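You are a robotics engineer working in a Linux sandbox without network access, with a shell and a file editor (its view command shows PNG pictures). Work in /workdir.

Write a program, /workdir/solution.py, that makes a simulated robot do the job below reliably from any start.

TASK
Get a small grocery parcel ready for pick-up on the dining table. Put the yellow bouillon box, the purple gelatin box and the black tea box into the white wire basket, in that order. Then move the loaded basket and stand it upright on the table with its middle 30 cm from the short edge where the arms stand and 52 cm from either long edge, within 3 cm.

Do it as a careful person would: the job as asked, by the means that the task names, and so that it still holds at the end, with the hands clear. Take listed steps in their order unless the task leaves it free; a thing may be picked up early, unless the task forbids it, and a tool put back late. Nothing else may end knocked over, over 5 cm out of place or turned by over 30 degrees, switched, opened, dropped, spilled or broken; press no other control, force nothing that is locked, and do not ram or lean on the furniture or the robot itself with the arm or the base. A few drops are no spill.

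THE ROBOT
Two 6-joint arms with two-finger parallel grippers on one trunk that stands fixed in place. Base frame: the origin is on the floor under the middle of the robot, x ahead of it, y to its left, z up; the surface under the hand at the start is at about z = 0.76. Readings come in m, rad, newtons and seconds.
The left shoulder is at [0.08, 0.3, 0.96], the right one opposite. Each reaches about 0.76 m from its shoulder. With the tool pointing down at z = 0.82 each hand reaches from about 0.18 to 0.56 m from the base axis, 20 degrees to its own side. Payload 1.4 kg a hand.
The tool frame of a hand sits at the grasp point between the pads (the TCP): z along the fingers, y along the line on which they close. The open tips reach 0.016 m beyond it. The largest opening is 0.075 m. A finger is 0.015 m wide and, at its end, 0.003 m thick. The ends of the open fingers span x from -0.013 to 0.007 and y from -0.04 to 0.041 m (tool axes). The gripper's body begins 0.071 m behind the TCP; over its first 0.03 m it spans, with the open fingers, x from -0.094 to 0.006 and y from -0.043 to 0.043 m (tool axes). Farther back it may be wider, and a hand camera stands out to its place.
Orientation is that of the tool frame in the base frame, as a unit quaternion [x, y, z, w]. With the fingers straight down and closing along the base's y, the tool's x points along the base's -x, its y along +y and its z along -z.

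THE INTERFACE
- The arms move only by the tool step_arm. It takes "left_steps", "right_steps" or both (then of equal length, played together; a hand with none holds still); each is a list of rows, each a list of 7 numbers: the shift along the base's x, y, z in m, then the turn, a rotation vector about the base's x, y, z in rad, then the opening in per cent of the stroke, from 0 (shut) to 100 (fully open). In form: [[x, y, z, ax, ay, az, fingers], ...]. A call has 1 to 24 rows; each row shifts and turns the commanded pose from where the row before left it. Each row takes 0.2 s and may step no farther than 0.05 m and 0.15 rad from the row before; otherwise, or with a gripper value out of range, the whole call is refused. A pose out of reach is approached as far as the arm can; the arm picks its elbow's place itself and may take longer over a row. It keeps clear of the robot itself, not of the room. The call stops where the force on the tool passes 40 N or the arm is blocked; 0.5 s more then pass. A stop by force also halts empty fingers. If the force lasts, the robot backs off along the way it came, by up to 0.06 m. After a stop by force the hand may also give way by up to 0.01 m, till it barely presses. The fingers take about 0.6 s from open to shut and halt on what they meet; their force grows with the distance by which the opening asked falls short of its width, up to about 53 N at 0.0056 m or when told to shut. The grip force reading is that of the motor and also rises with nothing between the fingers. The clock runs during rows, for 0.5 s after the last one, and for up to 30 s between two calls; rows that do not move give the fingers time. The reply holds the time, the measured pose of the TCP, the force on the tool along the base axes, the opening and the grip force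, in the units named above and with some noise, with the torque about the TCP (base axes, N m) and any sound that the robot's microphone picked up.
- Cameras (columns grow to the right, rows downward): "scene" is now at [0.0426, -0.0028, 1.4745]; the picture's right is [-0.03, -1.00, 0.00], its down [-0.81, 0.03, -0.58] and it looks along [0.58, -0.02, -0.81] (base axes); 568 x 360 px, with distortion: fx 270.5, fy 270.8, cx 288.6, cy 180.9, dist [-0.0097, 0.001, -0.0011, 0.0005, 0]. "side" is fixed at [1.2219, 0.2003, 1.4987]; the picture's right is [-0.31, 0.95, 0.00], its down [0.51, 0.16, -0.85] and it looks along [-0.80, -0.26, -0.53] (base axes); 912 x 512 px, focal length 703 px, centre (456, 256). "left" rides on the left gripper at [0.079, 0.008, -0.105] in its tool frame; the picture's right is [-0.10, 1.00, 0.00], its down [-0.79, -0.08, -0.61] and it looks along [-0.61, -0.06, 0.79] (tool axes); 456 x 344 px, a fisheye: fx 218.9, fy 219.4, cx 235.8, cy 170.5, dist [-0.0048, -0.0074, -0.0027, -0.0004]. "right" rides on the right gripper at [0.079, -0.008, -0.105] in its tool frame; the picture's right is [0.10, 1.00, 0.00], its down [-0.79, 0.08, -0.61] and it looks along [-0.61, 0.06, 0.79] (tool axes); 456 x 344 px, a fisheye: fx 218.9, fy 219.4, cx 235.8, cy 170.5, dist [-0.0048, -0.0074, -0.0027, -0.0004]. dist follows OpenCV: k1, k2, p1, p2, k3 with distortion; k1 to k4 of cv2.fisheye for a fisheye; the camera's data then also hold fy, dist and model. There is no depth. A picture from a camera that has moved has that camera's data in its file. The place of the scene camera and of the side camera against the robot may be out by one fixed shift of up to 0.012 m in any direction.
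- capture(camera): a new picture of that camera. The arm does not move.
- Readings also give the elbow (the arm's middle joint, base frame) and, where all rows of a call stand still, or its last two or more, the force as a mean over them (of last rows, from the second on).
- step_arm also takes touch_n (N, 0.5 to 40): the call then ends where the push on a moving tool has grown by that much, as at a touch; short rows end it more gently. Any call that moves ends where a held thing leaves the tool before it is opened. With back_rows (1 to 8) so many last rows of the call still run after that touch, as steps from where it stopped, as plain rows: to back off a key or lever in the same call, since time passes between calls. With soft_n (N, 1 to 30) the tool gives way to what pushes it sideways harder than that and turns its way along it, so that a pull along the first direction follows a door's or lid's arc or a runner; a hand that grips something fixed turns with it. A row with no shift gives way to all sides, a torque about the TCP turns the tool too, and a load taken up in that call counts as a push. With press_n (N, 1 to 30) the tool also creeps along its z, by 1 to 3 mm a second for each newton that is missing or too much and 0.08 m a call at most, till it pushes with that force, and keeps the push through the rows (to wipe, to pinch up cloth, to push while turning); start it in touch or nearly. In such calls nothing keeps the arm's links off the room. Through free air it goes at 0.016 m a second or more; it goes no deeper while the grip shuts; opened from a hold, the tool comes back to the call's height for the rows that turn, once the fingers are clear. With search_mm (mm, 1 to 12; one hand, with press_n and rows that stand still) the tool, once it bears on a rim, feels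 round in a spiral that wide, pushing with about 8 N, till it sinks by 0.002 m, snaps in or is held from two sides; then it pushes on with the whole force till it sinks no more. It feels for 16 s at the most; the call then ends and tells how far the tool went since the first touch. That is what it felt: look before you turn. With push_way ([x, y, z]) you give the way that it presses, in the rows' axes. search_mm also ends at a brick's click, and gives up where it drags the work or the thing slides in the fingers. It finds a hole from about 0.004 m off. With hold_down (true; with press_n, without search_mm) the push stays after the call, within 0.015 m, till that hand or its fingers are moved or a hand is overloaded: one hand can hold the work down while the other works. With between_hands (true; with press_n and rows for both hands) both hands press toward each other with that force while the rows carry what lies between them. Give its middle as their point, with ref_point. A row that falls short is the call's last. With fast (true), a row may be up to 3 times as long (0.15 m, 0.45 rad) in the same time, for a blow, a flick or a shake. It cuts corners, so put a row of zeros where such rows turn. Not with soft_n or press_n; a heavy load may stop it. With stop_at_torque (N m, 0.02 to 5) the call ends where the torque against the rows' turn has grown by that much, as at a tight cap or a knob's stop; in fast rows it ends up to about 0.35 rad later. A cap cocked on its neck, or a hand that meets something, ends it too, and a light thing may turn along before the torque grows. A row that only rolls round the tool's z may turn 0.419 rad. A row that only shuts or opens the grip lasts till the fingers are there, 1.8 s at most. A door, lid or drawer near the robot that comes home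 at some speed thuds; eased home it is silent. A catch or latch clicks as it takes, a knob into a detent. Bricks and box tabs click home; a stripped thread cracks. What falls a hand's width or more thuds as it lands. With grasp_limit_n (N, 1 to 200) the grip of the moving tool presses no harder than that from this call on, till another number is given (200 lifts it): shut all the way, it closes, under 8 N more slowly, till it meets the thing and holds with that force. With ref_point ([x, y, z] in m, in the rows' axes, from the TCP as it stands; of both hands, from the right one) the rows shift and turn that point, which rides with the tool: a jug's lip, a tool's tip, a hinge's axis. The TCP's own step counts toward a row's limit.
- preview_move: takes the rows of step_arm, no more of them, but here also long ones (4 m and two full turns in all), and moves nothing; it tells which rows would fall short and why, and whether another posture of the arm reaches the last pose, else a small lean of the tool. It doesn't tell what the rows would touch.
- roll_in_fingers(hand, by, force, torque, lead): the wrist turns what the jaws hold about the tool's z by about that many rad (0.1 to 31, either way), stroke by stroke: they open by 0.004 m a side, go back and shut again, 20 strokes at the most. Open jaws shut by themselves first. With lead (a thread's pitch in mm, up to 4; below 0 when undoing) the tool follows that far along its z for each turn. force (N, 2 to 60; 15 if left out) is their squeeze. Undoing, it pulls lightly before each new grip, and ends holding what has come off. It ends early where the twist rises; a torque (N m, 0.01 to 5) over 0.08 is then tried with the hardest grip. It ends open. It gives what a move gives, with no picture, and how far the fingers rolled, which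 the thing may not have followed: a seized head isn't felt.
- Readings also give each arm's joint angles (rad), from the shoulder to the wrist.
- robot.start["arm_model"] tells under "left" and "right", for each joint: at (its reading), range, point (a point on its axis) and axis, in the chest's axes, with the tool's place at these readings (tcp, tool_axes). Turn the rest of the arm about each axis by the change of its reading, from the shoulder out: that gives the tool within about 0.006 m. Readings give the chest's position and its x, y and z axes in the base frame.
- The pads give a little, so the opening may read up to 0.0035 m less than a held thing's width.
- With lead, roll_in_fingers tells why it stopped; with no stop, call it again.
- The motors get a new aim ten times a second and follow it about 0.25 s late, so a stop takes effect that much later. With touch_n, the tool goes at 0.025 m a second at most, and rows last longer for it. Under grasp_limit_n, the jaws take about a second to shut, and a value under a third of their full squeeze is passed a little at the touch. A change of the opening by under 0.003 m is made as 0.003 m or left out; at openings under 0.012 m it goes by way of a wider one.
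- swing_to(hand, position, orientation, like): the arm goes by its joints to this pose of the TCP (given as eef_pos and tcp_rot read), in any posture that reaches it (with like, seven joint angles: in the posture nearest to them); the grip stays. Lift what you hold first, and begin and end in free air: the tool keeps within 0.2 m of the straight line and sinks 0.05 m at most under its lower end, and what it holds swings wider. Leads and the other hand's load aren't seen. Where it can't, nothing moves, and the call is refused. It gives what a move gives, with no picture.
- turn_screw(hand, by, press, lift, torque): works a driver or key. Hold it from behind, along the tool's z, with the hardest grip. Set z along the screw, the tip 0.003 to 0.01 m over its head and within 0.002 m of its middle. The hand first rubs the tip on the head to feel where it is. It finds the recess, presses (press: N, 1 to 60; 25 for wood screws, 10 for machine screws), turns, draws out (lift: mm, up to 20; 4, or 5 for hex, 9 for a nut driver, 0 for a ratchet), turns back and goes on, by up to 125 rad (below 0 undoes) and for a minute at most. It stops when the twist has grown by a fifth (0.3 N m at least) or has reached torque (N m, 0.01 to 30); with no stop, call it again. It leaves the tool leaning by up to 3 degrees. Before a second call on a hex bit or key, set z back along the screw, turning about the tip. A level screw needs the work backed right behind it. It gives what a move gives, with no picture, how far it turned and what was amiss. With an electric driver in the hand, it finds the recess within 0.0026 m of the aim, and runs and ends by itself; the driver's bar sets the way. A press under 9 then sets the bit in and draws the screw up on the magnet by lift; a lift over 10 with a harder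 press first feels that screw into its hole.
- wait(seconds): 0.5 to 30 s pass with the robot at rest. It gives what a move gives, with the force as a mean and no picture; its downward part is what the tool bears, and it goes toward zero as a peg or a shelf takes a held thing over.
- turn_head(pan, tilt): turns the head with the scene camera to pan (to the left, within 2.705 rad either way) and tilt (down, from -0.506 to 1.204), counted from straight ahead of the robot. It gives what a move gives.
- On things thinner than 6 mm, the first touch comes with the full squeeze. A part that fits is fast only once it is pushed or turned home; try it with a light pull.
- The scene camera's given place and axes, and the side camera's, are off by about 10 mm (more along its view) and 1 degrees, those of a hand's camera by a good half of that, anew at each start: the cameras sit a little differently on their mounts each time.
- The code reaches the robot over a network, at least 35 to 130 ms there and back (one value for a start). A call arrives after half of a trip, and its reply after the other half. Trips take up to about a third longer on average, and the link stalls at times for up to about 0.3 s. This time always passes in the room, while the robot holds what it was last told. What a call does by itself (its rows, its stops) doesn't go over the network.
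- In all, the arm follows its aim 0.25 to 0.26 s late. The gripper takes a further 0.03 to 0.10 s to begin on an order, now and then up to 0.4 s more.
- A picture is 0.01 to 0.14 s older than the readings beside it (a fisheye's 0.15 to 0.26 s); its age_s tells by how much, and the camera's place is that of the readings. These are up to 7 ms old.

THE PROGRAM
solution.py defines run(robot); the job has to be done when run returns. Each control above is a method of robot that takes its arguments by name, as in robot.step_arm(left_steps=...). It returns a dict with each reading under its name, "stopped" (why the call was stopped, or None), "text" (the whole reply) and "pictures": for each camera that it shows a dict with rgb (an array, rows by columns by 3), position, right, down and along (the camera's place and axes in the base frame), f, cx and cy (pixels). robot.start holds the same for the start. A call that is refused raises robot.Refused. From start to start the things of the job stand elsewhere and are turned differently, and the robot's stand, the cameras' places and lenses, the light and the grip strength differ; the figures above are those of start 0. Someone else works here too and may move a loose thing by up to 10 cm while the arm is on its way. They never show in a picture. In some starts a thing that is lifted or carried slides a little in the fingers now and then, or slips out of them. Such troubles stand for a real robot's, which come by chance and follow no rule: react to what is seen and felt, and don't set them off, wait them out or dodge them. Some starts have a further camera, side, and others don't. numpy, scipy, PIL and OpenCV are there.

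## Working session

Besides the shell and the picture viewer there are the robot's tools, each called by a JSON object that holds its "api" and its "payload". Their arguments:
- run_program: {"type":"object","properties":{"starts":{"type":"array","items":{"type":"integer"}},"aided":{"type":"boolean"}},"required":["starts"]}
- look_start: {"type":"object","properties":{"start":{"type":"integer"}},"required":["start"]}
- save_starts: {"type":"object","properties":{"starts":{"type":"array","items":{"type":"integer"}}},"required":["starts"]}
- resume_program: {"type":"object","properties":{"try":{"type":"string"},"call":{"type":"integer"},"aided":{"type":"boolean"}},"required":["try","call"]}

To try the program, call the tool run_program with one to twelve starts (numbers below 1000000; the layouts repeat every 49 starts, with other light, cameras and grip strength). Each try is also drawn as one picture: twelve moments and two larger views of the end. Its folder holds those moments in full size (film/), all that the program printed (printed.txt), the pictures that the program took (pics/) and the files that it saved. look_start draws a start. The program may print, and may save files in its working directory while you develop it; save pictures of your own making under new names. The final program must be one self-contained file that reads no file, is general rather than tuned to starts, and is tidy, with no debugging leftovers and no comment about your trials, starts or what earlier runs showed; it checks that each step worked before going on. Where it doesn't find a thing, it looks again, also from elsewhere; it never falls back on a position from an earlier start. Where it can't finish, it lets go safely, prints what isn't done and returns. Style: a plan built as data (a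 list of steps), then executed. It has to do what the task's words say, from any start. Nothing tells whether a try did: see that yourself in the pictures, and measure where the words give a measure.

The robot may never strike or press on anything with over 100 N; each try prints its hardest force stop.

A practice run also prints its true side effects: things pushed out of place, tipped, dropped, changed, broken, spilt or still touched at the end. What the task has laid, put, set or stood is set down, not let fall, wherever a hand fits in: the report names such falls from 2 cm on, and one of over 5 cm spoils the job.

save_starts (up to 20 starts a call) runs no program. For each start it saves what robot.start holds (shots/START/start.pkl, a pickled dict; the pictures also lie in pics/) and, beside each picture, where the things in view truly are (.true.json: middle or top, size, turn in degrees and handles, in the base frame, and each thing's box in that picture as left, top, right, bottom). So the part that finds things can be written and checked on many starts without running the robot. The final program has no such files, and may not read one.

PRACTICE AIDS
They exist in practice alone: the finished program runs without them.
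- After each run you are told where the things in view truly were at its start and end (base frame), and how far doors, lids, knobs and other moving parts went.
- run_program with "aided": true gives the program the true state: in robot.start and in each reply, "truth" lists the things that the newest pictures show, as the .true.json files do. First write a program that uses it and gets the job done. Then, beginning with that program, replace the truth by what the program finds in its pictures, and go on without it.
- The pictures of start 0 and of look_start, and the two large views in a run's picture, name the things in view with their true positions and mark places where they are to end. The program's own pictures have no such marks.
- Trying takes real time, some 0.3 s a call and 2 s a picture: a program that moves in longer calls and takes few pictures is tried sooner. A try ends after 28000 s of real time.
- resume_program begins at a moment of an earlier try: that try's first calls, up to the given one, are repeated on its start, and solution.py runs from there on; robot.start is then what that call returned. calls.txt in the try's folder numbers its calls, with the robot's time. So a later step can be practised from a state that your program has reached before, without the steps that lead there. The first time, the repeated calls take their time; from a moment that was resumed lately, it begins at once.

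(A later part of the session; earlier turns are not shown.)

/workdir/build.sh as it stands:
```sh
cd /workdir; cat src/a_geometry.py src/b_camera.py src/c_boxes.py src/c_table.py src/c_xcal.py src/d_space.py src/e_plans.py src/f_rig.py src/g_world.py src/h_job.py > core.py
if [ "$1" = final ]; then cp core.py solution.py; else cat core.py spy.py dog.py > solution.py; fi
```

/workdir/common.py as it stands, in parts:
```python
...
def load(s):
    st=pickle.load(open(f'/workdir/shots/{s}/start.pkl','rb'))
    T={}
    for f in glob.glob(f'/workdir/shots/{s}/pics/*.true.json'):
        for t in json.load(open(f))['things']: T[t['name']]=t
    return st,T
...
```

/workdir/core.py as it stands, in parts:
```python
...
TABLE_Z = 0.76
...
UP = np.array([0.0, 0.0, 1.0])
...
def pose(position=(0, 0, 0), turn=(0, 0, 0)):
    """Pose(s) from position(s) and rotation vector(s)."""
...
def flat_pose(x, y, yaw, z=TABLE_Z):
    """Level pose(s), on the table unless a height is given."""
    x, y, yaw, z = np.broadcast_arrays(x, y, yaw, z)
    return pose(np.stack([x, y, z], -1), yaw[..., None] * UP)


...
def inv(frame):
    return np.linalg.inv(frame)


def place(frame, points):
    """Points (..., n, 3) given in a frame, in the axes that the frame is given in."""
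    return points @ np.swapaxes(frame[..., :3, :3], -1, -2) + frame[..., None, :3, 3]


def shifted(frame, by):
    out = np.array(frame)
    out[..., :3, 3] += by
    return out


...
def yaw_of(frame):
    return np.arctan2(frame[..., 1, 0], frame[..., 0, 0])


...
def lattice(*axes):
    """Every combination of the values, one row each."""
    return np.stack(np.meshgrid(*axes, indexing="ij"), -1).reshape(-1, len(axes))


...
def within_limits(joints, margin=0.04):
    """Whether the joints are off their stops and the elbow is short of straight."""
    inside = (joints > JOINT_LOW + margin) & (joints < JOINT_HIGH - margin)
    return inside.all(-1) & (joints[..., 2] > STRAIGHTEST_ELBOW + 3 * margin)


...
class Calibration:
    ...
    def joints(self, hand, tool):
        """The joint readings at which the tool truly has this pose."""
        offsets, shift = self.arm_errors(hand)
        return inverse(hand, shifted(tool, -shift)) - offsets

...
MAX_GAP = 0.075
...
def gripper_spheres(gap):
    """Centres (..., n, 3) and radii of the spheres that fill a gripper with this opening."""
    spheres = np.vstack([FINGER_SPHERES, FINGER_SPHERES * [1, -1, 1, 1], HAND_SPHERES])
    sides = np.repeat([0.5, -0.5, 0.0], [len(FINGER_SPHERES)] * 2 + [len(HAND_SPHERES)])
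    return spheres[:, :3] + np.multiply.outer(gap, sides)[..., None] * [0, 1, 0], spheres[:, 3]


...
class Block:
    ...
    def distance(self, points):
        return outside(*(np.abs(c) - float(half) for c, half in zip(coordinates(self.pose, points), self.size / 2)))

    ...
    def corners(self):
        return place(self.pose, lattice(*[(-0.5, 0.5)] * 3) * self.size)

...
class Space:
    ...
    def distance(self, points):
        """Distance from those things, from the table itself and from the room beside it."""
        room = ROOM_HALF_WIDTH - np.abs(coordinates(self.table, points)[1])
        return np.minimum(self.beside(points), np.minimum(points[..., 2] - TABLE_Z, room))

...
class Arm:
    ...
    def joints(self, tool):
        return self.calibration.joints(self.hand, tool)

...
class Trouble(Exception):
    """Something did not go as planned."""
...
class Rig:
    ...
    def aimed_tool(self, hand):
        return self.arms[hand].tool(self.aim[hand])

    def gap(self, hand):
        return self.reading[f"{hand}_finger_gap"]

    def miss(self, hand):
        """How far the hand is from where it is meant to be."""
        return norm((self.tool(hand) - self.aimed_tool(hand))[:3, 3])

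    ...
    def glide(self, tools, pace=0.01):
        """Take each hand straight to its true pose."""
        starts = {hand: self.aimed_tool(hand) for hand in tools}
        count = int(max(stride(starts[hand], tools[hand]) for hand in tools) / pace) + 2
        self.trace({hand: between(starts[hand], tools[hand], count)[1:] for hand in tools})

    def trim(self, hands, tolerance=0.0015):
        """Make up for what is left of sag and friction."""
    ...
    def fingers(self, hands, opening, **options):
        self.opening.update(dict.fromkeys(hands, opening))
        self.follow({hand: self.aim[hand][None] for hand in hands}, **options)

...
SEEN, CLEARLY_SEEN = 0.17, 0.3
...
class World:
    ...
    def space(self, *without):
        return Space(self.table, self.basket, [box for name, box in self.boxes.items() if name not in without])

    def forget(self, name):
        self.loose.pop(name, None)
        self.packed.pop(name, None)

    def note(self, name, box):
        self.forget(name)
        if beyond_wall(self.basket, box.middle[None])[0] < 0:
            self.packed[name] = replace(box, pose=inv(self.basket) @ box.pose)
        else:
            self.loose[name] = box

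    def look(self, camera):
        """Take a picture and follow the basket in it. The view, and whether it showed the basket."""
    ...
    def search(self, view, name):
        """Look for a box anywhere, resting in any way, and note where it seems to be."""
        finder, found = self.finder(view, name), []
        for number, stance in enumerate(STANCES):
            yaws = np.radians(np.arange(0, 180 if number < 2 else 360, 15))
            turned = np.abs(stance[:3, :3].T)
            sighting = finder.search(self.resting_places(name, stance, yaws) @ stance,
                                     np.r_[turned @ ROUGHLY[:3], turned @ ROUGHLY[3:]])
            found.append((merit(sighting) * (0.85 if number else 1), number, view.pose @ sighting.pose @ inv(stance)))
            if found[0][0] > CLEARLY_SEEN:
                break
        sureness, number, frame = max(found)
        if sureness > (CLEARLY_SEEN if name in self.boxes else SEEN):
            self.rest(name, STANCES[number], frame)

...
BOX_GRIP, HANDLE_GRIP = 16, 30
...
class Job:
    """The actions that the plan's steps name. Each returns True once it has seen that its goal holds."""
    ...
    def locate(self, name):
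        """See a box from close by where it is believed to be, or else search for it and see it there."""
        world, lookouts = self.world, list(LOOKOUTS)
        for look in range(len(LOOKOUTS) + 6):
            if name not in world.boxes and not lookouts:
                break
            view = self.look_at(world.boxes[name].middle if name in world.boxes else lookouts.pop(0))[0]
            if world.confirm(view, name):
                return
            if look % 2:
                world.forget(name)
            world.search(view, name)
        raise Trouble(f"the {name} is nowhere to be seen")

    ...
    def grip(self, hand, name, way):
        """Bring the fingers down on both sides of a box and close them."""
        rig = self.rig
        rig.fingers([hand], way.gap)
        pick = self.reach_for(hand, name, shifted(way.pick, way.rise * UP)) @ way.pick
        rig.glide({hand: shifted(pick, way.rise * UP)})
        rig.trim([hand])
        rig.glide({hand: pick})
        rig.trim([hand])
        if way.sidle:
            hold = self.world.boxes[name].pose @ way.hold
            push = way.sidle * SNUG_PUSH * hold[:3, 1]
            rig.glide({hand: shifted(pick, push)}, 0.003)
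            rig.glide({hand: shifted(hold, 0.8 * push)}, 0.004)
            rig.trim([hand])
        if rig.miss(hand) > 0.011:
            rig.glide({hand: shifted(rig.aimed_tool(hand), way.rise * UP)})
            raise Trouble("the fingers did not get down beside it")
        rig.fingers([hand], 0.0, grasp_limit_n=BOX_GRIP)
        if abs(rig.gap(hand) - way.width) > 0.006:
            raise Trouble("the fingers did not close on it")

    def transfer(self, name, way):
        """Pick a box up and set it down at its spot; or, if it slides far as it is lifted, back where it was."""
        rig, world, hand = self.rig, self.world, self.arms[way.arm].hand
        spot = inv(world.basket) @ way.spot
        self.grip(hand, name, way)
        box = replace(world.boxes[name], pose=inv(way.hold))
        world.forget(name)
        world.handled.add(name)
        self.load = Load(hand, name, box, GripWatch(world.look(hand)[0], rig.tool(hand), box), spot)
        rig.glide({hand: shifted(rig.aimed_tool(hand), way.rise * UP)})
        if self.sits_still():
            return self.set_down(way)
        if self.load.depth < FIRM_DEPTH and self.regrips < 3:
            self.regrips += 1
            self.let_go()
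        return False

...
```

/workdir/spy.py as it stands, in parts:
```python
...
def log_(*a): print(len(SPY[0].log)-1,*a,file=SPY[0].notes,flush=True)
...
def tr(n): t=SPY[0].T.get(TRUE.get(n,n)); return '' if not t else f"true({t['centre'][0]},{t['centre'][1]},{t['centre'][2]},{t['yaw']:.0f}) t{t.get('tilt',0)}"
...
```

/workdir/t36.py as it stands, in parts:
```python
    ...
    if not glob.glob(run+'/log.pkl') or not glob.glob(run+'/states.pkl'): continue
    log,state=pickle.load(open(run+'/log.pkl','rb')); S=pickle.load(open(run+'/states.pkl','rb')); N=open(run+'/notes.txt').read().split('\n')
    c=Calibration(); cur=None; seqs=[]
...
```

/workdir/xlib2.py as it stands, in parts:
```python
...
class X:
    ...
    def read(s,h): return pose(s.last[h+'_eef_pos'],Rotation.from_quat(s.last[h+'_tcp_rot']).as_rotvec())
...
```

```bash
cd /workdir && python3 - <<'E'
import re
p='src/g_world.py'; s=open(p).read()
s=s.replace('''    def note(self, name, box):
''','''    def disturb(self, name):
        """Take note that a hand has been at a box: from now on it may turn up anywhere, resting in any way."""
        self.forget(name)
        self.handled.add(name)

    def note(self, name, box):
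''')
s=s.replace("if found[0][0] > CLEARLY_SEEN:\n","if found[0][0] > CLEARLY_SEEN and name not in self.handled:\n")
open(p,'w').write(s)
p='src/h_job.py'; s=open(p).read()
old=s[s.index("        if rig.miss(hand) > 0.011:"):s.index("    def transfer(")]
new='''        if rig.miss(hand) < 0.011:
            rig.fingers([hand], 0.0, grasp_limit_n=BOX_GRIP)
            if abs(rig.gap(hand) - way.width) < 0.006:
                return
            rig.fingers([hand], way.gap)
        rig.glide({hand: shifted(rig.aimed_tool(hand), way.rise * UP)})
        self.world.disturb(name)
        raise Trouble("the fingers did not get a hold on it")

'''
s=s.replace(old,new)
s=s.replace('''        world.forget(name)
        world.handled.add(name)
''','''        world.disturb(name)
''')
open(p,'w').write(s)
E
cat > e7.py <<'E'

_sd=Job.set_down; DONE=[]
def _set_down(s,way):
    if DONE or s.load.name!='bouillon box': return _sd(s,way)
    DONE.append(1); rig,load,w=s.rig,s.load,s.world; h=load.hand; arm=rig.arms[h]
    now=rig.aimed_tool(h)@load.box.pose; opts=[]
    for sg in (1,-1):
      for ang in (.7,.55):
        for dx,dy,yw in lattice([0,-.04,-.08,.04],[0,.04,-.04,.08,-.08],[0,.4,-.4,.8,-.8]):
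            B=flat_pose(now[0,3]+dx,now[1,3]+dy,yaw_of(now)+yw,0)@pose(turn=(sg*ang,0,0))
            B=shifted(B,(TABLE_Z+.004-replace(load.box,pose=B).corners()[:,2].min())*UP)
            T=B@inv(load.box.pose); ts=np.array([shifted(T,.04*UP),T,T@pose((0,0,-.05))])
            sp=w.space(); c,r=gripper_spheres(MAX_GAP)
            lie=B[:3,3]+.02*B[:3,2]*[1,1,0]; lie[2]=TABLE_Z+.07
            if within_limits(arm.joints(ts),.04).all() and (sp.distance(place(ts,c))-r).min()>.002 and sp.distance(lie[None])[0]>.062:
                opts.append((abs(dx)+abs(dy)+.05*abs(yw)+(.7-ang),len(opts),ts))
    log_('EXP',len(opts))
    if not opts: return _sd(s,way)
    ts=min(opts)[2]
    rig.glide({h:ts[0]}); rig.trim([h]); rig.glide({h:ts[1]}); rig.fingers([h],MAX_GAP); s.load=None
    rig.glide({h:ts[2]}); rig.glide({h:shifted(ts[2],.04*UP)}); w.look('scene'); log_('EXP laid',tr('bouillon box'))
    return False
Job.set_down=_set_down
E
sh build.sh && cat core.py spy.py e7.py dog.py > solution.py && python3 -c "import solution" && cat dog.py
```

```text
import os as _os, sys as _sys, threading as _th, time as _time
def _watch(cpu=900, wall=3000):
    t0=_time.monotonic()
    while _time.process_time()<cpu and _time.monotonic()-t0<wall: _th.Event().wait(2)
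    print('WATCHDOG',_time.process_time(),_time.monotonic()-t0,flush=True)
    import ctypes
    ctypes.pythonapi.PyThreadState_SetAsyncExc(ctypes.c_ulong(_MAIN),ctypes.py_object(KeyboardInterrupt))
    _th.Event().wait(20); _os._exit(3)
_run=run
def run(robot):
    global _MAIN
    _MAIN=_th.get_ident()
    _th.Thread(target=_watch,daemon=True).start()
    return _run(robot)
```

{"api": "run_program", "payload": {"starts": [0,1,2,3,4], "aided": true}}

```text
start 0: the program ran to its end; ended at 556 s after 345 calls; force stops 0; side effects: none; picture: runs/020_start0/film.png
truly, at the start (base frame, m): bouillon box middle [0.525, 0.343, 0.796], turned -93.0 degrees; chest basket top [0.501, 0.083, 0.766], turned 0.0 degrees; box of gelatin middle [0.461, -0.387, 0.797], turned 25.0 degrees; box of black tea middle [0.694, -0.309, 0.797], turned 40.0 degrees; freezer basket middle [0.501, 0.083, 0.845], turned 0.0 degrees; dining table top [1.36, -0.07, 0.76], turned -90.0 degrees
truly, at the end (base frame, m): bouillon box middle [0.656, -0.164, 0.778], turned 104.0 degrees; chest basket top [0.639, -0.068, 0.766], turned 0.0 degrees; box of gelatin middle [0.666, 0.045, 0.803], turned 80.0 degrees; box of black tea middle [0.616, -0.05, 0.803], turned 111.0 degrees; freezer basket middle [0.639, -0.068, 0.845], turned 0.0 degrees; dining table top [1.36, -0.07, 0.76], turned -90.0 degrees
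the bouillon box in the basket: things are not seen where they were
Done: the three boxes are in the basket, and it stands at the pick-up place.
345 table (0.643,-0.067,0.760,0) basket (0.639,-0.068,0.760,0) packed ['bou', 'tea', 'gel'] cpu 62

start 1: the program ran to its end; ended at 514 s after 292 calls; force stops 0; side effects: none; picture: runs/020_start1/film.png
truly, at the start (base frame, m): bouillon box middle [0.468, 0.423, 0.796], turned -146.0 degrees; chest basket top [0.501, 0.132, 0.766], turned 0.0 degrees; box of gelatin middle [0.412, -0.31, 0.797], turned 66.0 degrees; box of black tea middle [0.54, -0.327, 0.797], turned 51.0 degrees; freezer basket middle [0.501, 0.132, 0.845], turned 0.0 degrees; dining table top [1.36, 0.03, 0.76], turned -90.0 degrees
truly, at the end (base frame, m): bouillon box middle [0.663, 0.121, 0.778], turned -119.0 degrees; chest basket top [0.642, 0.028, 0.766], turned 2.0 degrees; box of gelatin middle [0.606, 0.056, 0.803], turned 123.0 degrees; box of black tea middle [0.639, -0.061, 0.803], turned -78.0 degrees; freezer basket middle [0.642, 0.028, 0.845], turned 2.0 degrees; dining table top [1.36, 0.03, 0.76], turned -90.0 degrees
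Done: the three boxes are in the basket, and it stands at the pick-up place.
292 table (0.644,0.026,0.760,0) basket (0.643,0.025,0.760,2) packed ['bou', 'tea', 'gel'] cpu 59

start 2: the program ran to its end; ended at 486 s after 287 calls; force stops 0; side effects: none; picture: runs/020_start2/film.png
truly, at the start (base frame, m): bouillon box middle [0.381, 0.35, 0.796], turned 30.0 degrees; chest basket top [0.497, 0.03, 0.766], turned 0.0 degrees; box of gelatin middle [0.509, -0.238, 0.797], turned 110.0 degrees; box of black tea middle [0.643, -0.256, 0.797], turned 167.0 degrees; freezer basket middle [0.497, 0.03, 0.845], turned 0.0 degrees; dining table top [1.36, -0.07, 0.76], turned -90.0 degrees
truly, at the end (base frame, m): bouillon box middle [0.66, -0.173, 0.778], turned -89.0 degrees; chest basket top [0.644, -0.063, 0.766], turned 0.0 degrees; box of gelatin middle [0.681, -0.097, 0.803], turned 152.0 degrees; box of black tea middle [0.636, 0.023, 0.803], turned -103.0 degrees; freezer basket middle [0.644, -0.063, 0.845], turned 0.0 degrees; dining table top [1.36, -0.07, 0.76], turned -90.0 degrees
Done: the three boxes are in the basket, and it stands at the pick-up place.
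287 table (0.647,-0.062,0.760,0) basket (0.646,-0.063,0.760,0) packed ['bou', 'gel', 'tea'] cpu 48

start 3: the program ran to its end; ended at 451 s after 252 calls; force stops 0; side effects: none; picture: runs/020_start3/film.png
truly, at the start (base frame, m): bouillon box middle [0.406, 0.417, 0.796], turned -144.0 degrees; chest basket top [0.47, 0.025, 0.766], turned 0.0 degrees; box of gelatin middle [0.452, -0.301, 0.797], turned -69.0 degrees; box of black tea middle [0.592, -0.327, 0.797], turned -50.0 degrees; freezer basket middle [0.47, 0.025, 0.845], turned 0.0 degrees; dining table top [1.36, -0.02, 0.76], turned -90.0 degrees
truly, at the end (base frame, m): bouillon box middle [0.623, -0.135, 0.778], turned 92.0 degrees; chest basket top [0.643, -0.023, 0.766], turned 0.0 degrees; box of gelatin middle [0.686, -0.067, 0.803], turned 142.0 degrees; box of black tea middle [0.636, 0.065, 0.803], turned 80.0 degrees; freezer basket middle [0.643, -0.023, 0.845], turned 0.0 degrees; dining table top [1.36, -0.02, 0.76], turned -90.0 degrees
Done: the three boxes are in the basket, and it stands at the pick-up place.
252 table (0.644,-0.023,0.760,-0) basket (0.645,-0.024,0.760,-0) packed ['bou', 'gel', 'tea'] cpu 59

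start 4: the program ran to its end; ended at 491 s after 282 calls; force stops 0; side effects: none; picture: runs/020_start4/film.png
truly, at the start (base frame, m): bouillon box middle [0.477, 0.267, 0.796], turned 145.0 degrees; chest basket top [0.564, -0.133, 0.766], turned 0.0 degrees; box of gelatin middle [0.498, -0.414, 0.797], turned 168.0 degrees; box of black tea middle [0.625, -0.432, 0.797], turned -47.0 degrees; freezer basket middle [0.564, -0.133, 0.845], turned 0.0 degrees; dining table top [1.41, -0.02, 0.76], turned -90.0 degrees
truly, at the end (base frame, m): bouillon box middle [0.683, -0.124, 0.778], turned 87.0 degrees; chest basket top [0.691, -0.021, 0.766], turned -1.0 degrees; box of gelatin middle [0.667, 0.09, 0.803], turned -91.0 degrees; box of black tea middle [0.711, 0.001, 0.803], turned 59.0 degrees; freezer basket middle [0.691, -0.021, 0.845], turned -1.0 degrees; dining table top [1.41, -0.02, 0.76], turned -90.0 degrees
Done: the three boxes are in the basket, and it stands at the pick-up place.
282 table (0.693,-0.020,0.760,0) basket (0.692,-0.023,0.760,-1) packed ['bou', 'tea', 'gel'] cpu 51
```

```bash
cd /workdir && grep -E "EXP|DRAG|TRANSFER|CARRY|TROUBLE|PUT|SLID|held|WAYOUT|LETGO|FAIL|SEARCH" runs/020_start*/notes.txt | sed 's#runs/020_start##;s#/notes.txt##' | cut -c1-170 | head -150
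```

```text
0:42   SEARCH scene bou (0.526,0.345,0.796,89) [0.085 0.024 0.072] true(0.525,0.343,0.796,-93) t0
0:44   SEARCH scene gel (0.461,-0.386,0.797,25) [0.085 0.03  0.075] true(0.461,-0.387,0.797,25) t0
0:47   SEARCH scene tea (0.693,-0.307,0.797,40) [0.12  0.065 0.075] true(0.694,-0.309,0.797,40) t0
0:52 TRANSFER bou left c4.6 tilt 26 rise 52 askew [ 0. -0.  0.] (0.516,-0.028,0.802,88)
0:71   held bou off0 depth 31 (0.521,0.344,0.838,88) true(0.523,0.344,0.837,-93) t1
0:71 EXP 67
0:80 EXP laid true(0.518,0.347,0.772,-101) t90
0:82   SEARCH scene bou (0.517,0.348,0.772,-103) [0.085 0.072 0.024] true(0.518,0.347,0.772,-101) t90
0:86 CARRY (0.501,0.083,0.760,-0) (0.458,0.005,0.760,1) [0.0, 0.0]
0:125 TRANSFER bou left c10.7 tilt 41 rise 35 askew [ 12.   0. -10.] (0.465,-0.102,0.778,83)
0:135   sight left bou  q-0.04 l-0.32 s0.18 v1.00 exp (0.516,0.350,0.772,-102) got (0.516,0.349,0.772,-103)  true(0.611,0.362,0.772,-105) t90 FAIL
0:135 TROUBLE things are not seen where they were
0:135 LETGO
0:138   sight scene bou  q0.09 l0.32 s0.29 v1.00 exp (0.516,0.350,0.772,-102) got (0.574,0.370,0.776,-104)  true(0.611,0.362,0.772,-105) t90 FAIL
0:138   SEARCH scene bou (0.610,0.362,0.772,-104) [0.085 0.072 0.024] true(0.611,0.362,0.772,-105) t90
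0:142 TRANSFER bou left c8.6 tilt 51 rise 35 askew [ 10.  -0. -12.] (0.478,-0.093,0.778,105)
0:171   held bou off0 depth -1 (0.618,0.364,0.799,-105) true(0.616,0.359,0.798,-106) t89
0:177   held bou off14 depth 5 (0.474,-0.088,0.930,104) true(0.472,-0.083,0.92,102) t95
0:177 SLID
0:177 NEWPUT [2.0918359] (0.478,-0.093,0.778,105) (0.478,-0.093,0.778,104)
0:181   held bou off1 depth 5 (0.479,-0.093,0.821,105) true(0.478,-0.086,0.814,103) t90
0:186 PUT (0.478,-0.093,0.778,104)
0:194 TRANSFER gel right c6.3 tilt 48 rise 55 askew [0. 0. 0.] (0.484,0.118,0.803,81)
0:208   held gel off0 depth 34 (0.456,-0.386,0.846,26) true(0.458,-0.386,0.847,25) t1
0:213   held gel off0 depth 34 (0.506,0.057,0.960,76) true(0.505,0.053,0.958,76) t5
0:219   held gel off0 depth 34 (0.483,0.118,0.858,81) true(0.481,0.113,0.855,81) t1
0:225 PUT (0.484,0.118,0.803,81)
0:233 TRANSFER tea right c1.4 detour tilt 59 rise 40 askew [ 0. -0.  0.] (0.488,-0.399,0.797,-70)
0:253   held tea off0 depth 19 (0.695,-0.312,0.819,40) true(0.688,-0.309,0.821,40) t2
0:257   held tea off0 depth 19 (0.599,-0.374,0.849,-37) true(0.601,-0.377,0.852,-37) t14
0:262   held tea off1 depth 19 (0.487,-0.399,0.837,-70) true(0.49,-0.402,0.841,-70) t1
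0:269 PUT (0.488,-0.399,0.797,-70)
0:273 TRANSFER tea right c-0.1 tilt 15 rise 56 askew [0. 0. 0.] (0.434,0.024,0.803,112)
0:288   held tea off0 depth 35 (0.488,-0.403,0.847,-70) true(0.49,-0.402,0.847,-70) t2
0:294   held tea off0 depth 35 (0.459,-0.008,0.971,109) true(0.459,-0.011,0.968,108) t12
0:298   held tea off0 depth 35 (0.433,0.023,0.858,112) true(0.432,0.018,0.855,112) t1
0:305 PUT (0.434,0.024,0.803,112)
0:309 CARRY (0.459,0.004,0.760,1) (0.643,-0.067,0.760,1) [0.1, 0.1]
1:42   SEARCH scene bou (0.471,0.421,0.796,32) [0.085 0.024 0.072] true(0.468,0.423,0.796,-146) t0
1:44   SEARCH scene gel (0.415,-0.313,0.797,66) [0.085 0.03  0.075] true(0.412,-0.31,0.797,66) t0
1:47   SEARCH scene tea (0.533,-0.321,0.797,53) [0.12  0.065 0.075] true(0.54,-0.327,0.797,51) t0
1:52 TRANSFER bou left c5.0 tilt 32 rise 54 askew [0. 0. 0.] (0.536,0.217,0.802,90)
1:69   held bou off1 depth 33 (0.464,0.423,0.844,34) true(0.464,0.423,0.844,-146) t1
1:69 EXP 190
1:78 EXP laid true(0.46,0.427,0.772,-138) t90
1:80   SEARCH scene bou (0.462,0.424,0.772,-136) [0.085 0.072 0.024] true(0.46,0.427,0.772,-138) t90
1:84 CARRY (0.502,0.130,0.760,-0) (0.468,0.006,0.760,2) [0.0, 0.0]
1:122 TRANSFER bou left c8.0 tilt 43 rise 35 askew [ 12.  -0. -11.] (0.495,0.101,0.778,-119)
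1:143   held bou off0 depth -1 (0.466,0.420,0.802,-138) true(0.462,0.419,0.798,-136) t89
1:148   held bou off1 depth -1 (0.490,0.080,0.924,-118) true(0.487,0.078,0.922,-118) t101
1:154   held bou off3 depth -2 (0.497,0.098,0.814,-119) true(0.493,0.098,0.811,-119) t91
1:161 PUT (0.495,0.101,0.778,-119)
1:168 TRANSFER gel right c2.6 tilt 48 rise 40 askew [ 0. -0.  0.] (0.434,0.037,0.803,124)
1:188   held gel off0 depth 19 (0.413,-0.313,0.836,66) true(0.412,-0.311,0.835,66) t0
1:193   held gel off5 depth 15 (0.445,0.032,0.950,117) true(0.444,0.032,0.947,116) t6
1:199   held gel off4 depth 16 (0.435,0.036,0.841,124) true(0.436,0.036,0.837,124) t3
1:204 PUT (0.434,0.037,0.803,124)
1:212 TRANSFER tea right c0.7 tilt 21 rise 55 askew [0. 0. 0.] (0.465,-0.086,0.803,-77)
1:231   held tea off23 depth 12 (0.540,-0.329,0.824,51) true(0.537,-0.326,0.827,51) t1
1:231 SLID
1:231 NEWPUT [1.1374456] (0.464,-0.087,0.803,-77) (0.464,-0.087,0.803,-80)
1:237   held tea off10 depth 5 (0.494,-0.098,0.946,-85) true(0.491,-0.095,0.949,-85) t14
1:237 SLID
1:237 NEWPUT [1.274438] (0.465,-0.085,0.803,-77) (0.466,-0.085,0.803,-78)
1:243   held tea off0 depth 5 (0.467,-0.085,0.848,-78) true(0.467,-0.082,0.851,-78) t4
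1:249 PUT (0.466,-0.085,0.803,-78)
1:254 CARRY (0.472,0.005,0.760,2) (0.644,0.026,0.760,2) [0.1, 0.2]
1:289   sight scene gel  q0.17 l0.38 s0.43 v0.54 exp (0.609,0.053,0.803,126) got (0.608,0.053,0.804,123)  true(0.606,0.056,0.803,123) t0 FAIL
1:289   SEARCH scene gel (0.609,0.053,0.803,126) [0.085 0.03  0.075] true(0.606,0.056,0.803,123) t0
2:44   SEARCH scene bou (0.387,0.355,0.796,30) [0.085 0.024 0.072] true(0.381,0.35,0.796,30) t0
2:46   SEARCH scene gel (0.512,-0.237,0.797,110) [0.085 0.03  0.075] true(0.509,-0.238,0.797,110) t0
2:49   SEARCH scene tea (0.647,-0.254,0.797,166) [0.12  0.065 0.075] true(0.643,-0.256,0.797,167) t0
2:54 TRANSFER bou left c4.4 tilt 18 rise 53 askew [0. 0. 0.] (0.462,-0.019,0.802,58)
2:71   held bou off0 depth 32 (0.380,0.352,0.845,30) true(0.381,0.352,0.845,30) t0
2:71 EXP 100
2:78 EXP laid true(0.374,0.374,0.772,22) t90
2:80   SEARCH scene bou (0.378,0.374,0.772,-159) [0.085 0.072 0.024] true(0.374,0.374,0.772,22) t90
2:84 TRANSFER bou left c12.4 tilt 44 rise 35 askew [ 12.  -0. -11.] (0.516,-0.079,0.778,93)
2:106   held bou off0 depth -1 (0.377,0.368,0.805,-158) true(0.373,0.366,0.803,20) t90
2:111   held bou off1 depth -2 (0.505,-0.065,0.924,97) true(0.502,-0.064,0.92,-85) t87
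2:116   held bou off1 depth -2 (0.515,-0.079,0.811,93) true(0.511,-0.077,0.806,-89) t90
2:122 PUT (0.516,-0.079,0.778,93)
2:130 TRANSFER gel right c2.0 detour tilt 31 rise 54 askew [0. 0. 0.] (0.421,-0.401,0.797,-108)
2:147   held gel off1 depth 32 (0.507,-0.238,0.841,110) true(0.508,-0.238,0.844,110) t1
2:150   held gel off1 depth 32 (0.463,-0.292,0.846,72) true(0.466,-0.29,0.848,72) t25
2:157   held gel off1 depth 32 (0.420,-0.402,0.850,-109) true(0.422,-0.404,0.854,-109) t1
2:164 PUT (0.421,-0.401,0.797,-108)
2:168 TRANSFER gel right c4.3 tilt 29 rise 50 askew [0. 0. 0.] (0.533,-0.000,0.803,152)
2:184   held gel off0 depth 29 (0.421,-0.404,0.844,-109) true(0.423,-0.406,0.845,-109) t0
2:191   held gel off0 depth 29 (0.522,-0.004,0.963,150) true(0.519,-0.005,0.963,151) t8
2:195   held gel off0 depth 29 (0.532,-0.000,0.852,152) true(0.53,-0.002,0.852,152) t0
2:202 PUT (0.533,-0.000,0.803,152)
2:210 TRANSFER tea right c-0.1 tilt 45 rise 53 askew [-0. -0. -0.] (0.489,0.121,0.803,-103)
2:229   held tea off0 depth 32 (0.640,-0.255,0.836,167) true(0.637,-0.256,0.835,167) t2
2:234   held tea off0 depth 32 (0.518,0.089,0.966,-106) true(0.515,0.083,0.964,-106) t9
2:240   held tea off0 depth 32 (0.489,0.121,0.855,-103) true(0.487,0.114,0.851,-103) t1
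2:246 PUT (0.489,0.121,0.803,-103)
2:252 CARRY (0.499,0.031,0.760,-0) (0.647,-0.062,0.760,-0) [0.2, 0.2]
3:42   SEARCH scene bou (0.410,0.417,0.796,35) [0.085 0.024 0.072] true(0.406,0.417,0.796,-144) t0
3:44   SEARCH scene gel (0.454,-0.301,0.797,110) [0.085 0.03  0.075] true(0.452,-0.301,0.797,-69) t0
3:47   SEARCH scene tea (0.513,-0.219,0.792,-115) [0.12  0.075 0.065] true(0.592,-0.327,0.797,-50) t0
3:49   sight right tea  q0.04 l0.35 s0.14 v1.00 exp (0.513,-0.219,0.792,-115) got (0.545,-0.230,0.787,-128)  true(0.592,-0.327,0.797,-50) t0 FAIL
3:49   SEARCH right tea (0.513,-0.219,0.792,-115) [0.12  0.075 0.065] true(0.592,-0.327,0.797,-50) t0
3:51   sight right tea  q0.05 l0.41 s0.13 v0.84 exp (0.513,-0.219,0.792,-115) got (0.529,-0.256,0.784,-130)  true(0.592,-0.327,0.797,-50) t0 FAIL
3:51   SEARCH right tea (0.592,-0.329,0.797,129) [0.12  0.065 0.075] true(0.592,-0.327,0.797,-50) t0
3:56 TRANSFER bou left c1.3 tilt 19 rise 53 askew [3. 0. 1.] (0.506,0.117,0.802,-114)
3:71   held bou off0 depth 32 (0.408,0.419,0.843,37) true(0.405,0.418,0.842,-143) t3
3:71 EXP 79
3:80 EXP laid true(0.391,0.44,0.772,-146) t90
3:82   SEARCH scene bou (0.394,0.437,0.772,-148) [0.085 0.072 0.024] true(0.391,0.44,0.772,-146) t90
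3:86 TRANSFER bou left c7.3 tilt 42 rise 35 askew [-12.   0.  11.] (0.453,-0.091,0.778,89)
3:106   held bou off1 depth -1 (0.385,0.450,0.803,-147) true(0.384,0.447,0.804,-143) t90
3:111   held bou off1 depth -1 (0.491,-0.055,0.913,97) true(0.488,-0.05,0.912,102) t84
3:117   held bou off1 depth -2 (0.453,-0.091,0.811,89) true(0.45,-0.086,0.81,93) t90
3:123 PUT (0.453,-0.091,0.778,89)
3:131 TRANSFER gel right c2.1 tilt 14 rise 50 askew [-2. -0.  8.] (0.499,-0.004,0.803,-36)
3:148   held gel off6 depth 27 (0.445,-0.294,0.839,104) true(0.446,-0.297,0.8,-77) t0
3:154   held gel off45 depth -9 (0.479,0.058,0.923,-28) true(0.483,0.056,0.915,148) t15
3:154 SLID
3:154 NEWPUT [2.10201547] (0.500,-0.004,0.803,-36) (0.506,-0.013,0.803,-37)
3:160   held gel off1 depth -10 (0.506,-0.015,0.846,-38) true(0.51,-0.019,0.84,142) t16
3:166 PUT (0.506,-0.013,0.803,-37)
3:174 TRANSFER tea right c-0.3 tilt 37 rise 54 askew [ 0. -0.  0.] (0.462,0.112,0.803,-99)
3:194   held tea off0 depth 33 (0.590,-0.328,0.842,130) true(0.59,-0.327,0.843,-50) t1
3:200   held tea off7 depth 27 (0.481,0.079,0.954,-105) true(0.479,0.077,0.953,74) t12
3:206   held tea off7 depth 26 (0.461,0.112,0.846,-99) true(0.46,0.109,0.844,80) t1
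3:212 PUT (0.462,0.112,0.803,-99)
3:216 CARRY (0.472,0.024,0.760,-0) (0.644,-0.023,0.760,-0) [0.1, 0.1]
4:44   SEARCH scene bou (0.479,0.268,0.796,146) [0.085 0.024 0.072] true(0.477,0.267,0.796,145) t0
4:46   SEARCH scene gel (0.497,-0.416,0.797,171) [0.085 0.03  0.075] true(0.498,-0.414,0.797,168) t0
4:49   SEARCH scene tea (0.628,-0.432,0.797,133) [0.12  0.065 0.075] true(0.625,-0.432,0.797,-47) t0
4:54 TRANSFER bou left c-0.4 detour tilt 22 rise 56 askew [-0.  0. -0.] (0.463,0.185,0.796,66)
4:69   held bou off0 depth 35 (0.476,0.268,0.846,145) true(0.475,0.266,0.846,146) t1
4:69 EXP 170
4:75 EXP laid true(0.491,0.289,0.772,152) t90
4:77   SEARCH scene bou (0.491,0.287,0.772,154) [0.085 0.072 0.024] true(0.491,0.289,0.772,152) t90
4:81 CARRY (0.563,-0.136,0.760,-0) (0.506,0.002,0.760,-1) [0.1, 0.1]
4:118 TRANSFER bou left c8.5 tilt 51 rise 35 askew [ 10.  -0. -12.] (0.500,-0.103,0.778,87)
4:137   held bou off0 depth -1 (0.487,0.281,0.804,151) true(0.483,0.281,0.803,150) t91
4:142   held bou off2 depth -2 (0.515,-0.103,0.922,82) true(0.515,-0.097,0.919,82) t79
4:147   held bou off1 depth -2 (0.500,-0.103,0.812,87) true(0.5,-0.098,0.81,86) t90
4:153 PUT (0.500,-0.103,0.778,87)
4:161 TRANSFER gel right c4.3 tilt 48 rise 53 askew [-0. -0.  0.] (0.482,0.113,0.803,-91)
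4:180   held gel off0 depth 32 (0.492,-0.413,0.842,168) true(0.492,-0.411,0.841,168) t2
4:186   held gel off0 depth 32 (0.535,0.072,0.944,-96) true(0.534,0.071,0.941,-96) t9
4:192   held gel off0 depth 32 (0.482,0.112,0.853,-91) true(0.481,0.11,0.85,-91) t1
4:198 PUT (0.482,0.113,0.803,-91)
4:206 TRANSFER tea right c0.8 tilt 46 rise 52 askew [-0. -0.  0.] (0.527,0.024,0.803,-121)
4:222   held tea off0 depth 31 (0.620,-0.433,0.835,133) true(0.621,-0.431,0.836,-47) t2
4:227   held tea off0 depth 31 (0.517,0.033,0.965,-118) true(0.514,0.034,0.965,62) t6
```

View /workdir/runs/020_start0/film.png

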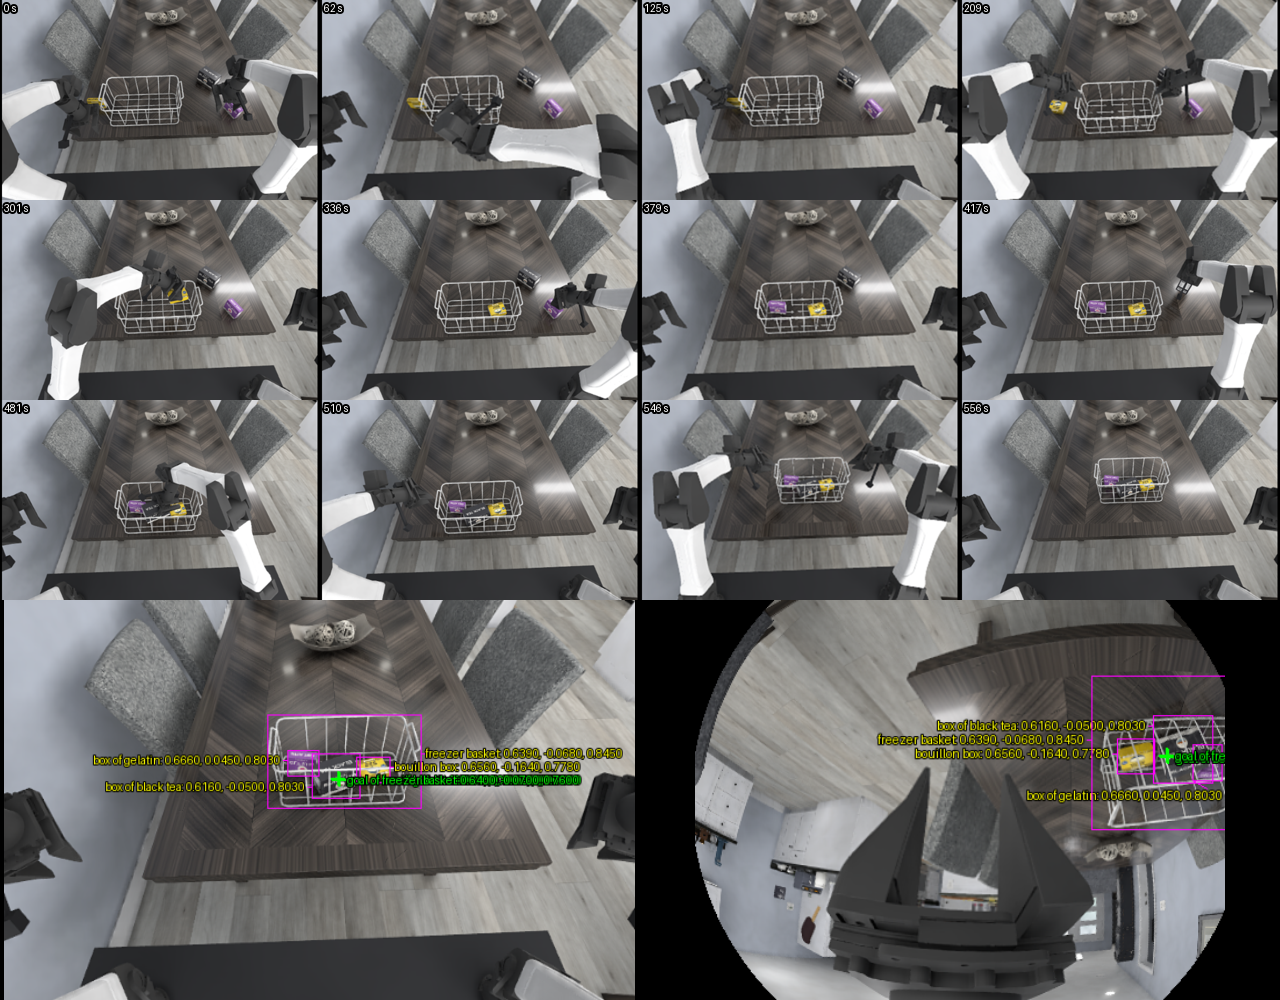

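```bash
cd /workdir && sed -n '/^14[0-9] /p' runs/020_start3/notes.txt | cut -c1-160; grep -nE "^(14[0-9]|15[0-4])\b" runs/020_start3/calls.txt | cut -c1-100; cat pv.py | head -20; cat ev3.py | head -50
```

```text
140  look scene True (0.472,0.024,0.760,-0) true(0.47,0.025,0.845,0) t0
141  look right False (0.472,0.024,0.760,-0) true(0.47,0.025,0.845,0) t0
141   sight right gel  q0.44 l0.60 s0.73 v1.00 exp (0.446,-0.301,0.797,111) got (0.449,-0.299,0.798,112) d5 true(0.452,-0.301,0.797,-69) t0 
142       at r 1 miss [-1.1  0.7  0.7] dq [-0.06 -0.05  0.18 -0.48  0.04  0.11] sag [-0.04  0.07  0.23 -0.27  0.02 -0.08] lead [ 0.17  0.42 -0.42  0.33 -0.25 -0
144       at r 1 miss [-0.9  0.7 -0.9] dq [-0.06 -0.03 -0.23  0.13  0.04 -0.  ] sag [ 0.01  0.35  0.06 -0.3   0.06  0.09] lead [ 0.17  0.42  0.16 -0.33 -0.2  -0
145       at r 1 miss [ 0.5  0.5 -1.7] dq [-0.06 -0.03 -0.35  0.65  0.04 -0.12] sag [ 0.01  0.35  0.06 -0.3   0.06  0.09] lead [ 0.17  0.42  0.16 -0.33 -0.2  -0
145    fingers [('r', 0.0294, 1.8)]
146  look right False (0.472,0.024,0.760,-0) true(0.47,0.025,0.845,0) t0
147       at r 5 miss [-1.9  0.9 -5.7] dq [-0.06 -0.85 -0.11  0.03  0.04 -0.12] sag [ 0.01  0.35  0.06 -0.3   0.06  0.09] lead [ 0.17 -0.42 -0.42  0.33 -0.2  -0
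148  look right False (0.472,0.024,0.760,-0) true(0.47,0.025,0.845,0) t0
148   held gel off6 depth 27 (0.445,-0.294,0.839,104) true(0.446,-0.297,0.8,-77) t0
149       at r 8 miss [-1.2 -1.1 -8. ] dq [-0.   -1.11  0.33 -0.85 -0.47  0.2 ] sag [0. 0. 0. 0. 0. 0.] lead [-0.17 -0.42 -0.42  0.33 -0.33 -0.28] q3 1.16 [1.2,
140:140 270.9 s capture
141:141 271.1 s capture
142:142 272.9 s step_arm
143:143 274.9 s step_arm
144:144 276.0 s step_arm
145:145 279.0 s step_arm
146:146 279.1 s capture
147:147 281.3 s step_arm
148:148 281.4 s capture
149:149 285.2 s step_arm
150:150 290.2 s step_arm
151:151 295.1 s step_arm
152:152 296.9 s step_arm
153:153 297.0 s capture
154:154 297.2 s capture
from common import *
import sys
def pic(run,i):
    caps=[int(l.split()[0]) for l in open(f'runs/{run}/calls.txt') if 'capture' in l]
    return [f for f in sorted(glob.glob(f'runs/{run}/pics/*.png')) if '/000_' not in f][caps.index(i)]
ims=[]
for a in sys.argv[3:]:
    s,i=a.split(':'); im=cv2.imread(pic(f'{sys.argv[1]}_start{s}',int(i)))[:,:,::-1].copy(); cv2.putText(im,a,(5,15),0,.5,(0,255,0),1); ims.append(im)
save('m.png',grid(ims,int(sys.argv[2])))
from common import *
from core import *
import time,sys
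from multiprocessing import Pool
LAM=float(sys.argv[1]); exec(open('grip.py').read())
D=pickle.load(open('/tmp/held.pkl','rb')); NM={n[:3]:n for n in CARTONS}
def view(q,f):
    c=Calibration(); c.state=f['state']; h=q['hand']; v=View(h,f['pic'],f['joints']); v.pose=c.camera(v)
    r=f['reading']
    v=v.behind([b for k in SIDE for b in Arm(k,c).bodies(np.delete(r[k+'_joint angles'],2),r[k+'_finger_gap'])[:3 if k==h else None]])
    return v.behind(rods=wire_rods(c.basket()))
def first(q):
    f=q['frames'][0]; T=f['tool']; z=T[:3,:3].T@UP; z[1]=0; z/=norm(z); y=np.array([0,1.,0])
    B=np.eye(4); B[:3,:3]=np.c_[np.cross(y,z),y,z]; B[:3,3]=place(inv(T),np.array([f['exp'][:3]]))[0]*[1,0,1]
    return Block(B,CARTONS[NM[q['name']]].size)
def one(k):
    q=D[k]; f0=q['frames'][0]; b=first(q); b0=b.pose; w=GripWatch(view(q,f0),f0['tool'],b); out=[]
    for f in q['frames'][1:]:
        t=time.process_time(); P,s,s0=w.follow(view(q,f),b); off=b.offset(P); b=replace(b,pose=P)
        d=1000*(P-b0)[[0,2],3]; dt=1000*(f['true']-f0['true'])[[0,2]]
        out.append((k,f['i'],s,s0,1000*off,*d,*dt,np.degrees(twist(inv(b0)@P)[4]),time.process_time()-t))
    return out
if __name__=='__main__':
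    R=np.array(sum(Pool(2).map(one,range(len(D))),[])); np.save('/tmp/ev3.npy',R)
    e=norm(R[:,5:7]-R[:,7:9]); print('n',len(R),'score pct',np.percentile(R[:,2],[0,2,5,10,50]).round(2),'err pct',np.percentile(e,[50,90,98,100]).round(1),'t',R[:,-1].mean().round(2))
    for r,x in zip(R,e):
        if r[4]>7 or x>9 or r[2]<.45: q=D[int(r[0])]; print(int(r[0]),q['run'],q['name'],int(r[1]),f's{r[2]:.2f}/{r[3]:.2f} off{r[4]:.0f} est({r[5]:.0f},{r[6]:.0f}) true({r[7]:.0f},{r[8]:.0f}) rot{r[9]:.0f}','<<<'*int(x>9))
```

```bash
cd /workdir && python3 pv.py 020 3 3:146 3:148 3:154 3:160 1:229 1:231
```

```text
(no output)
```

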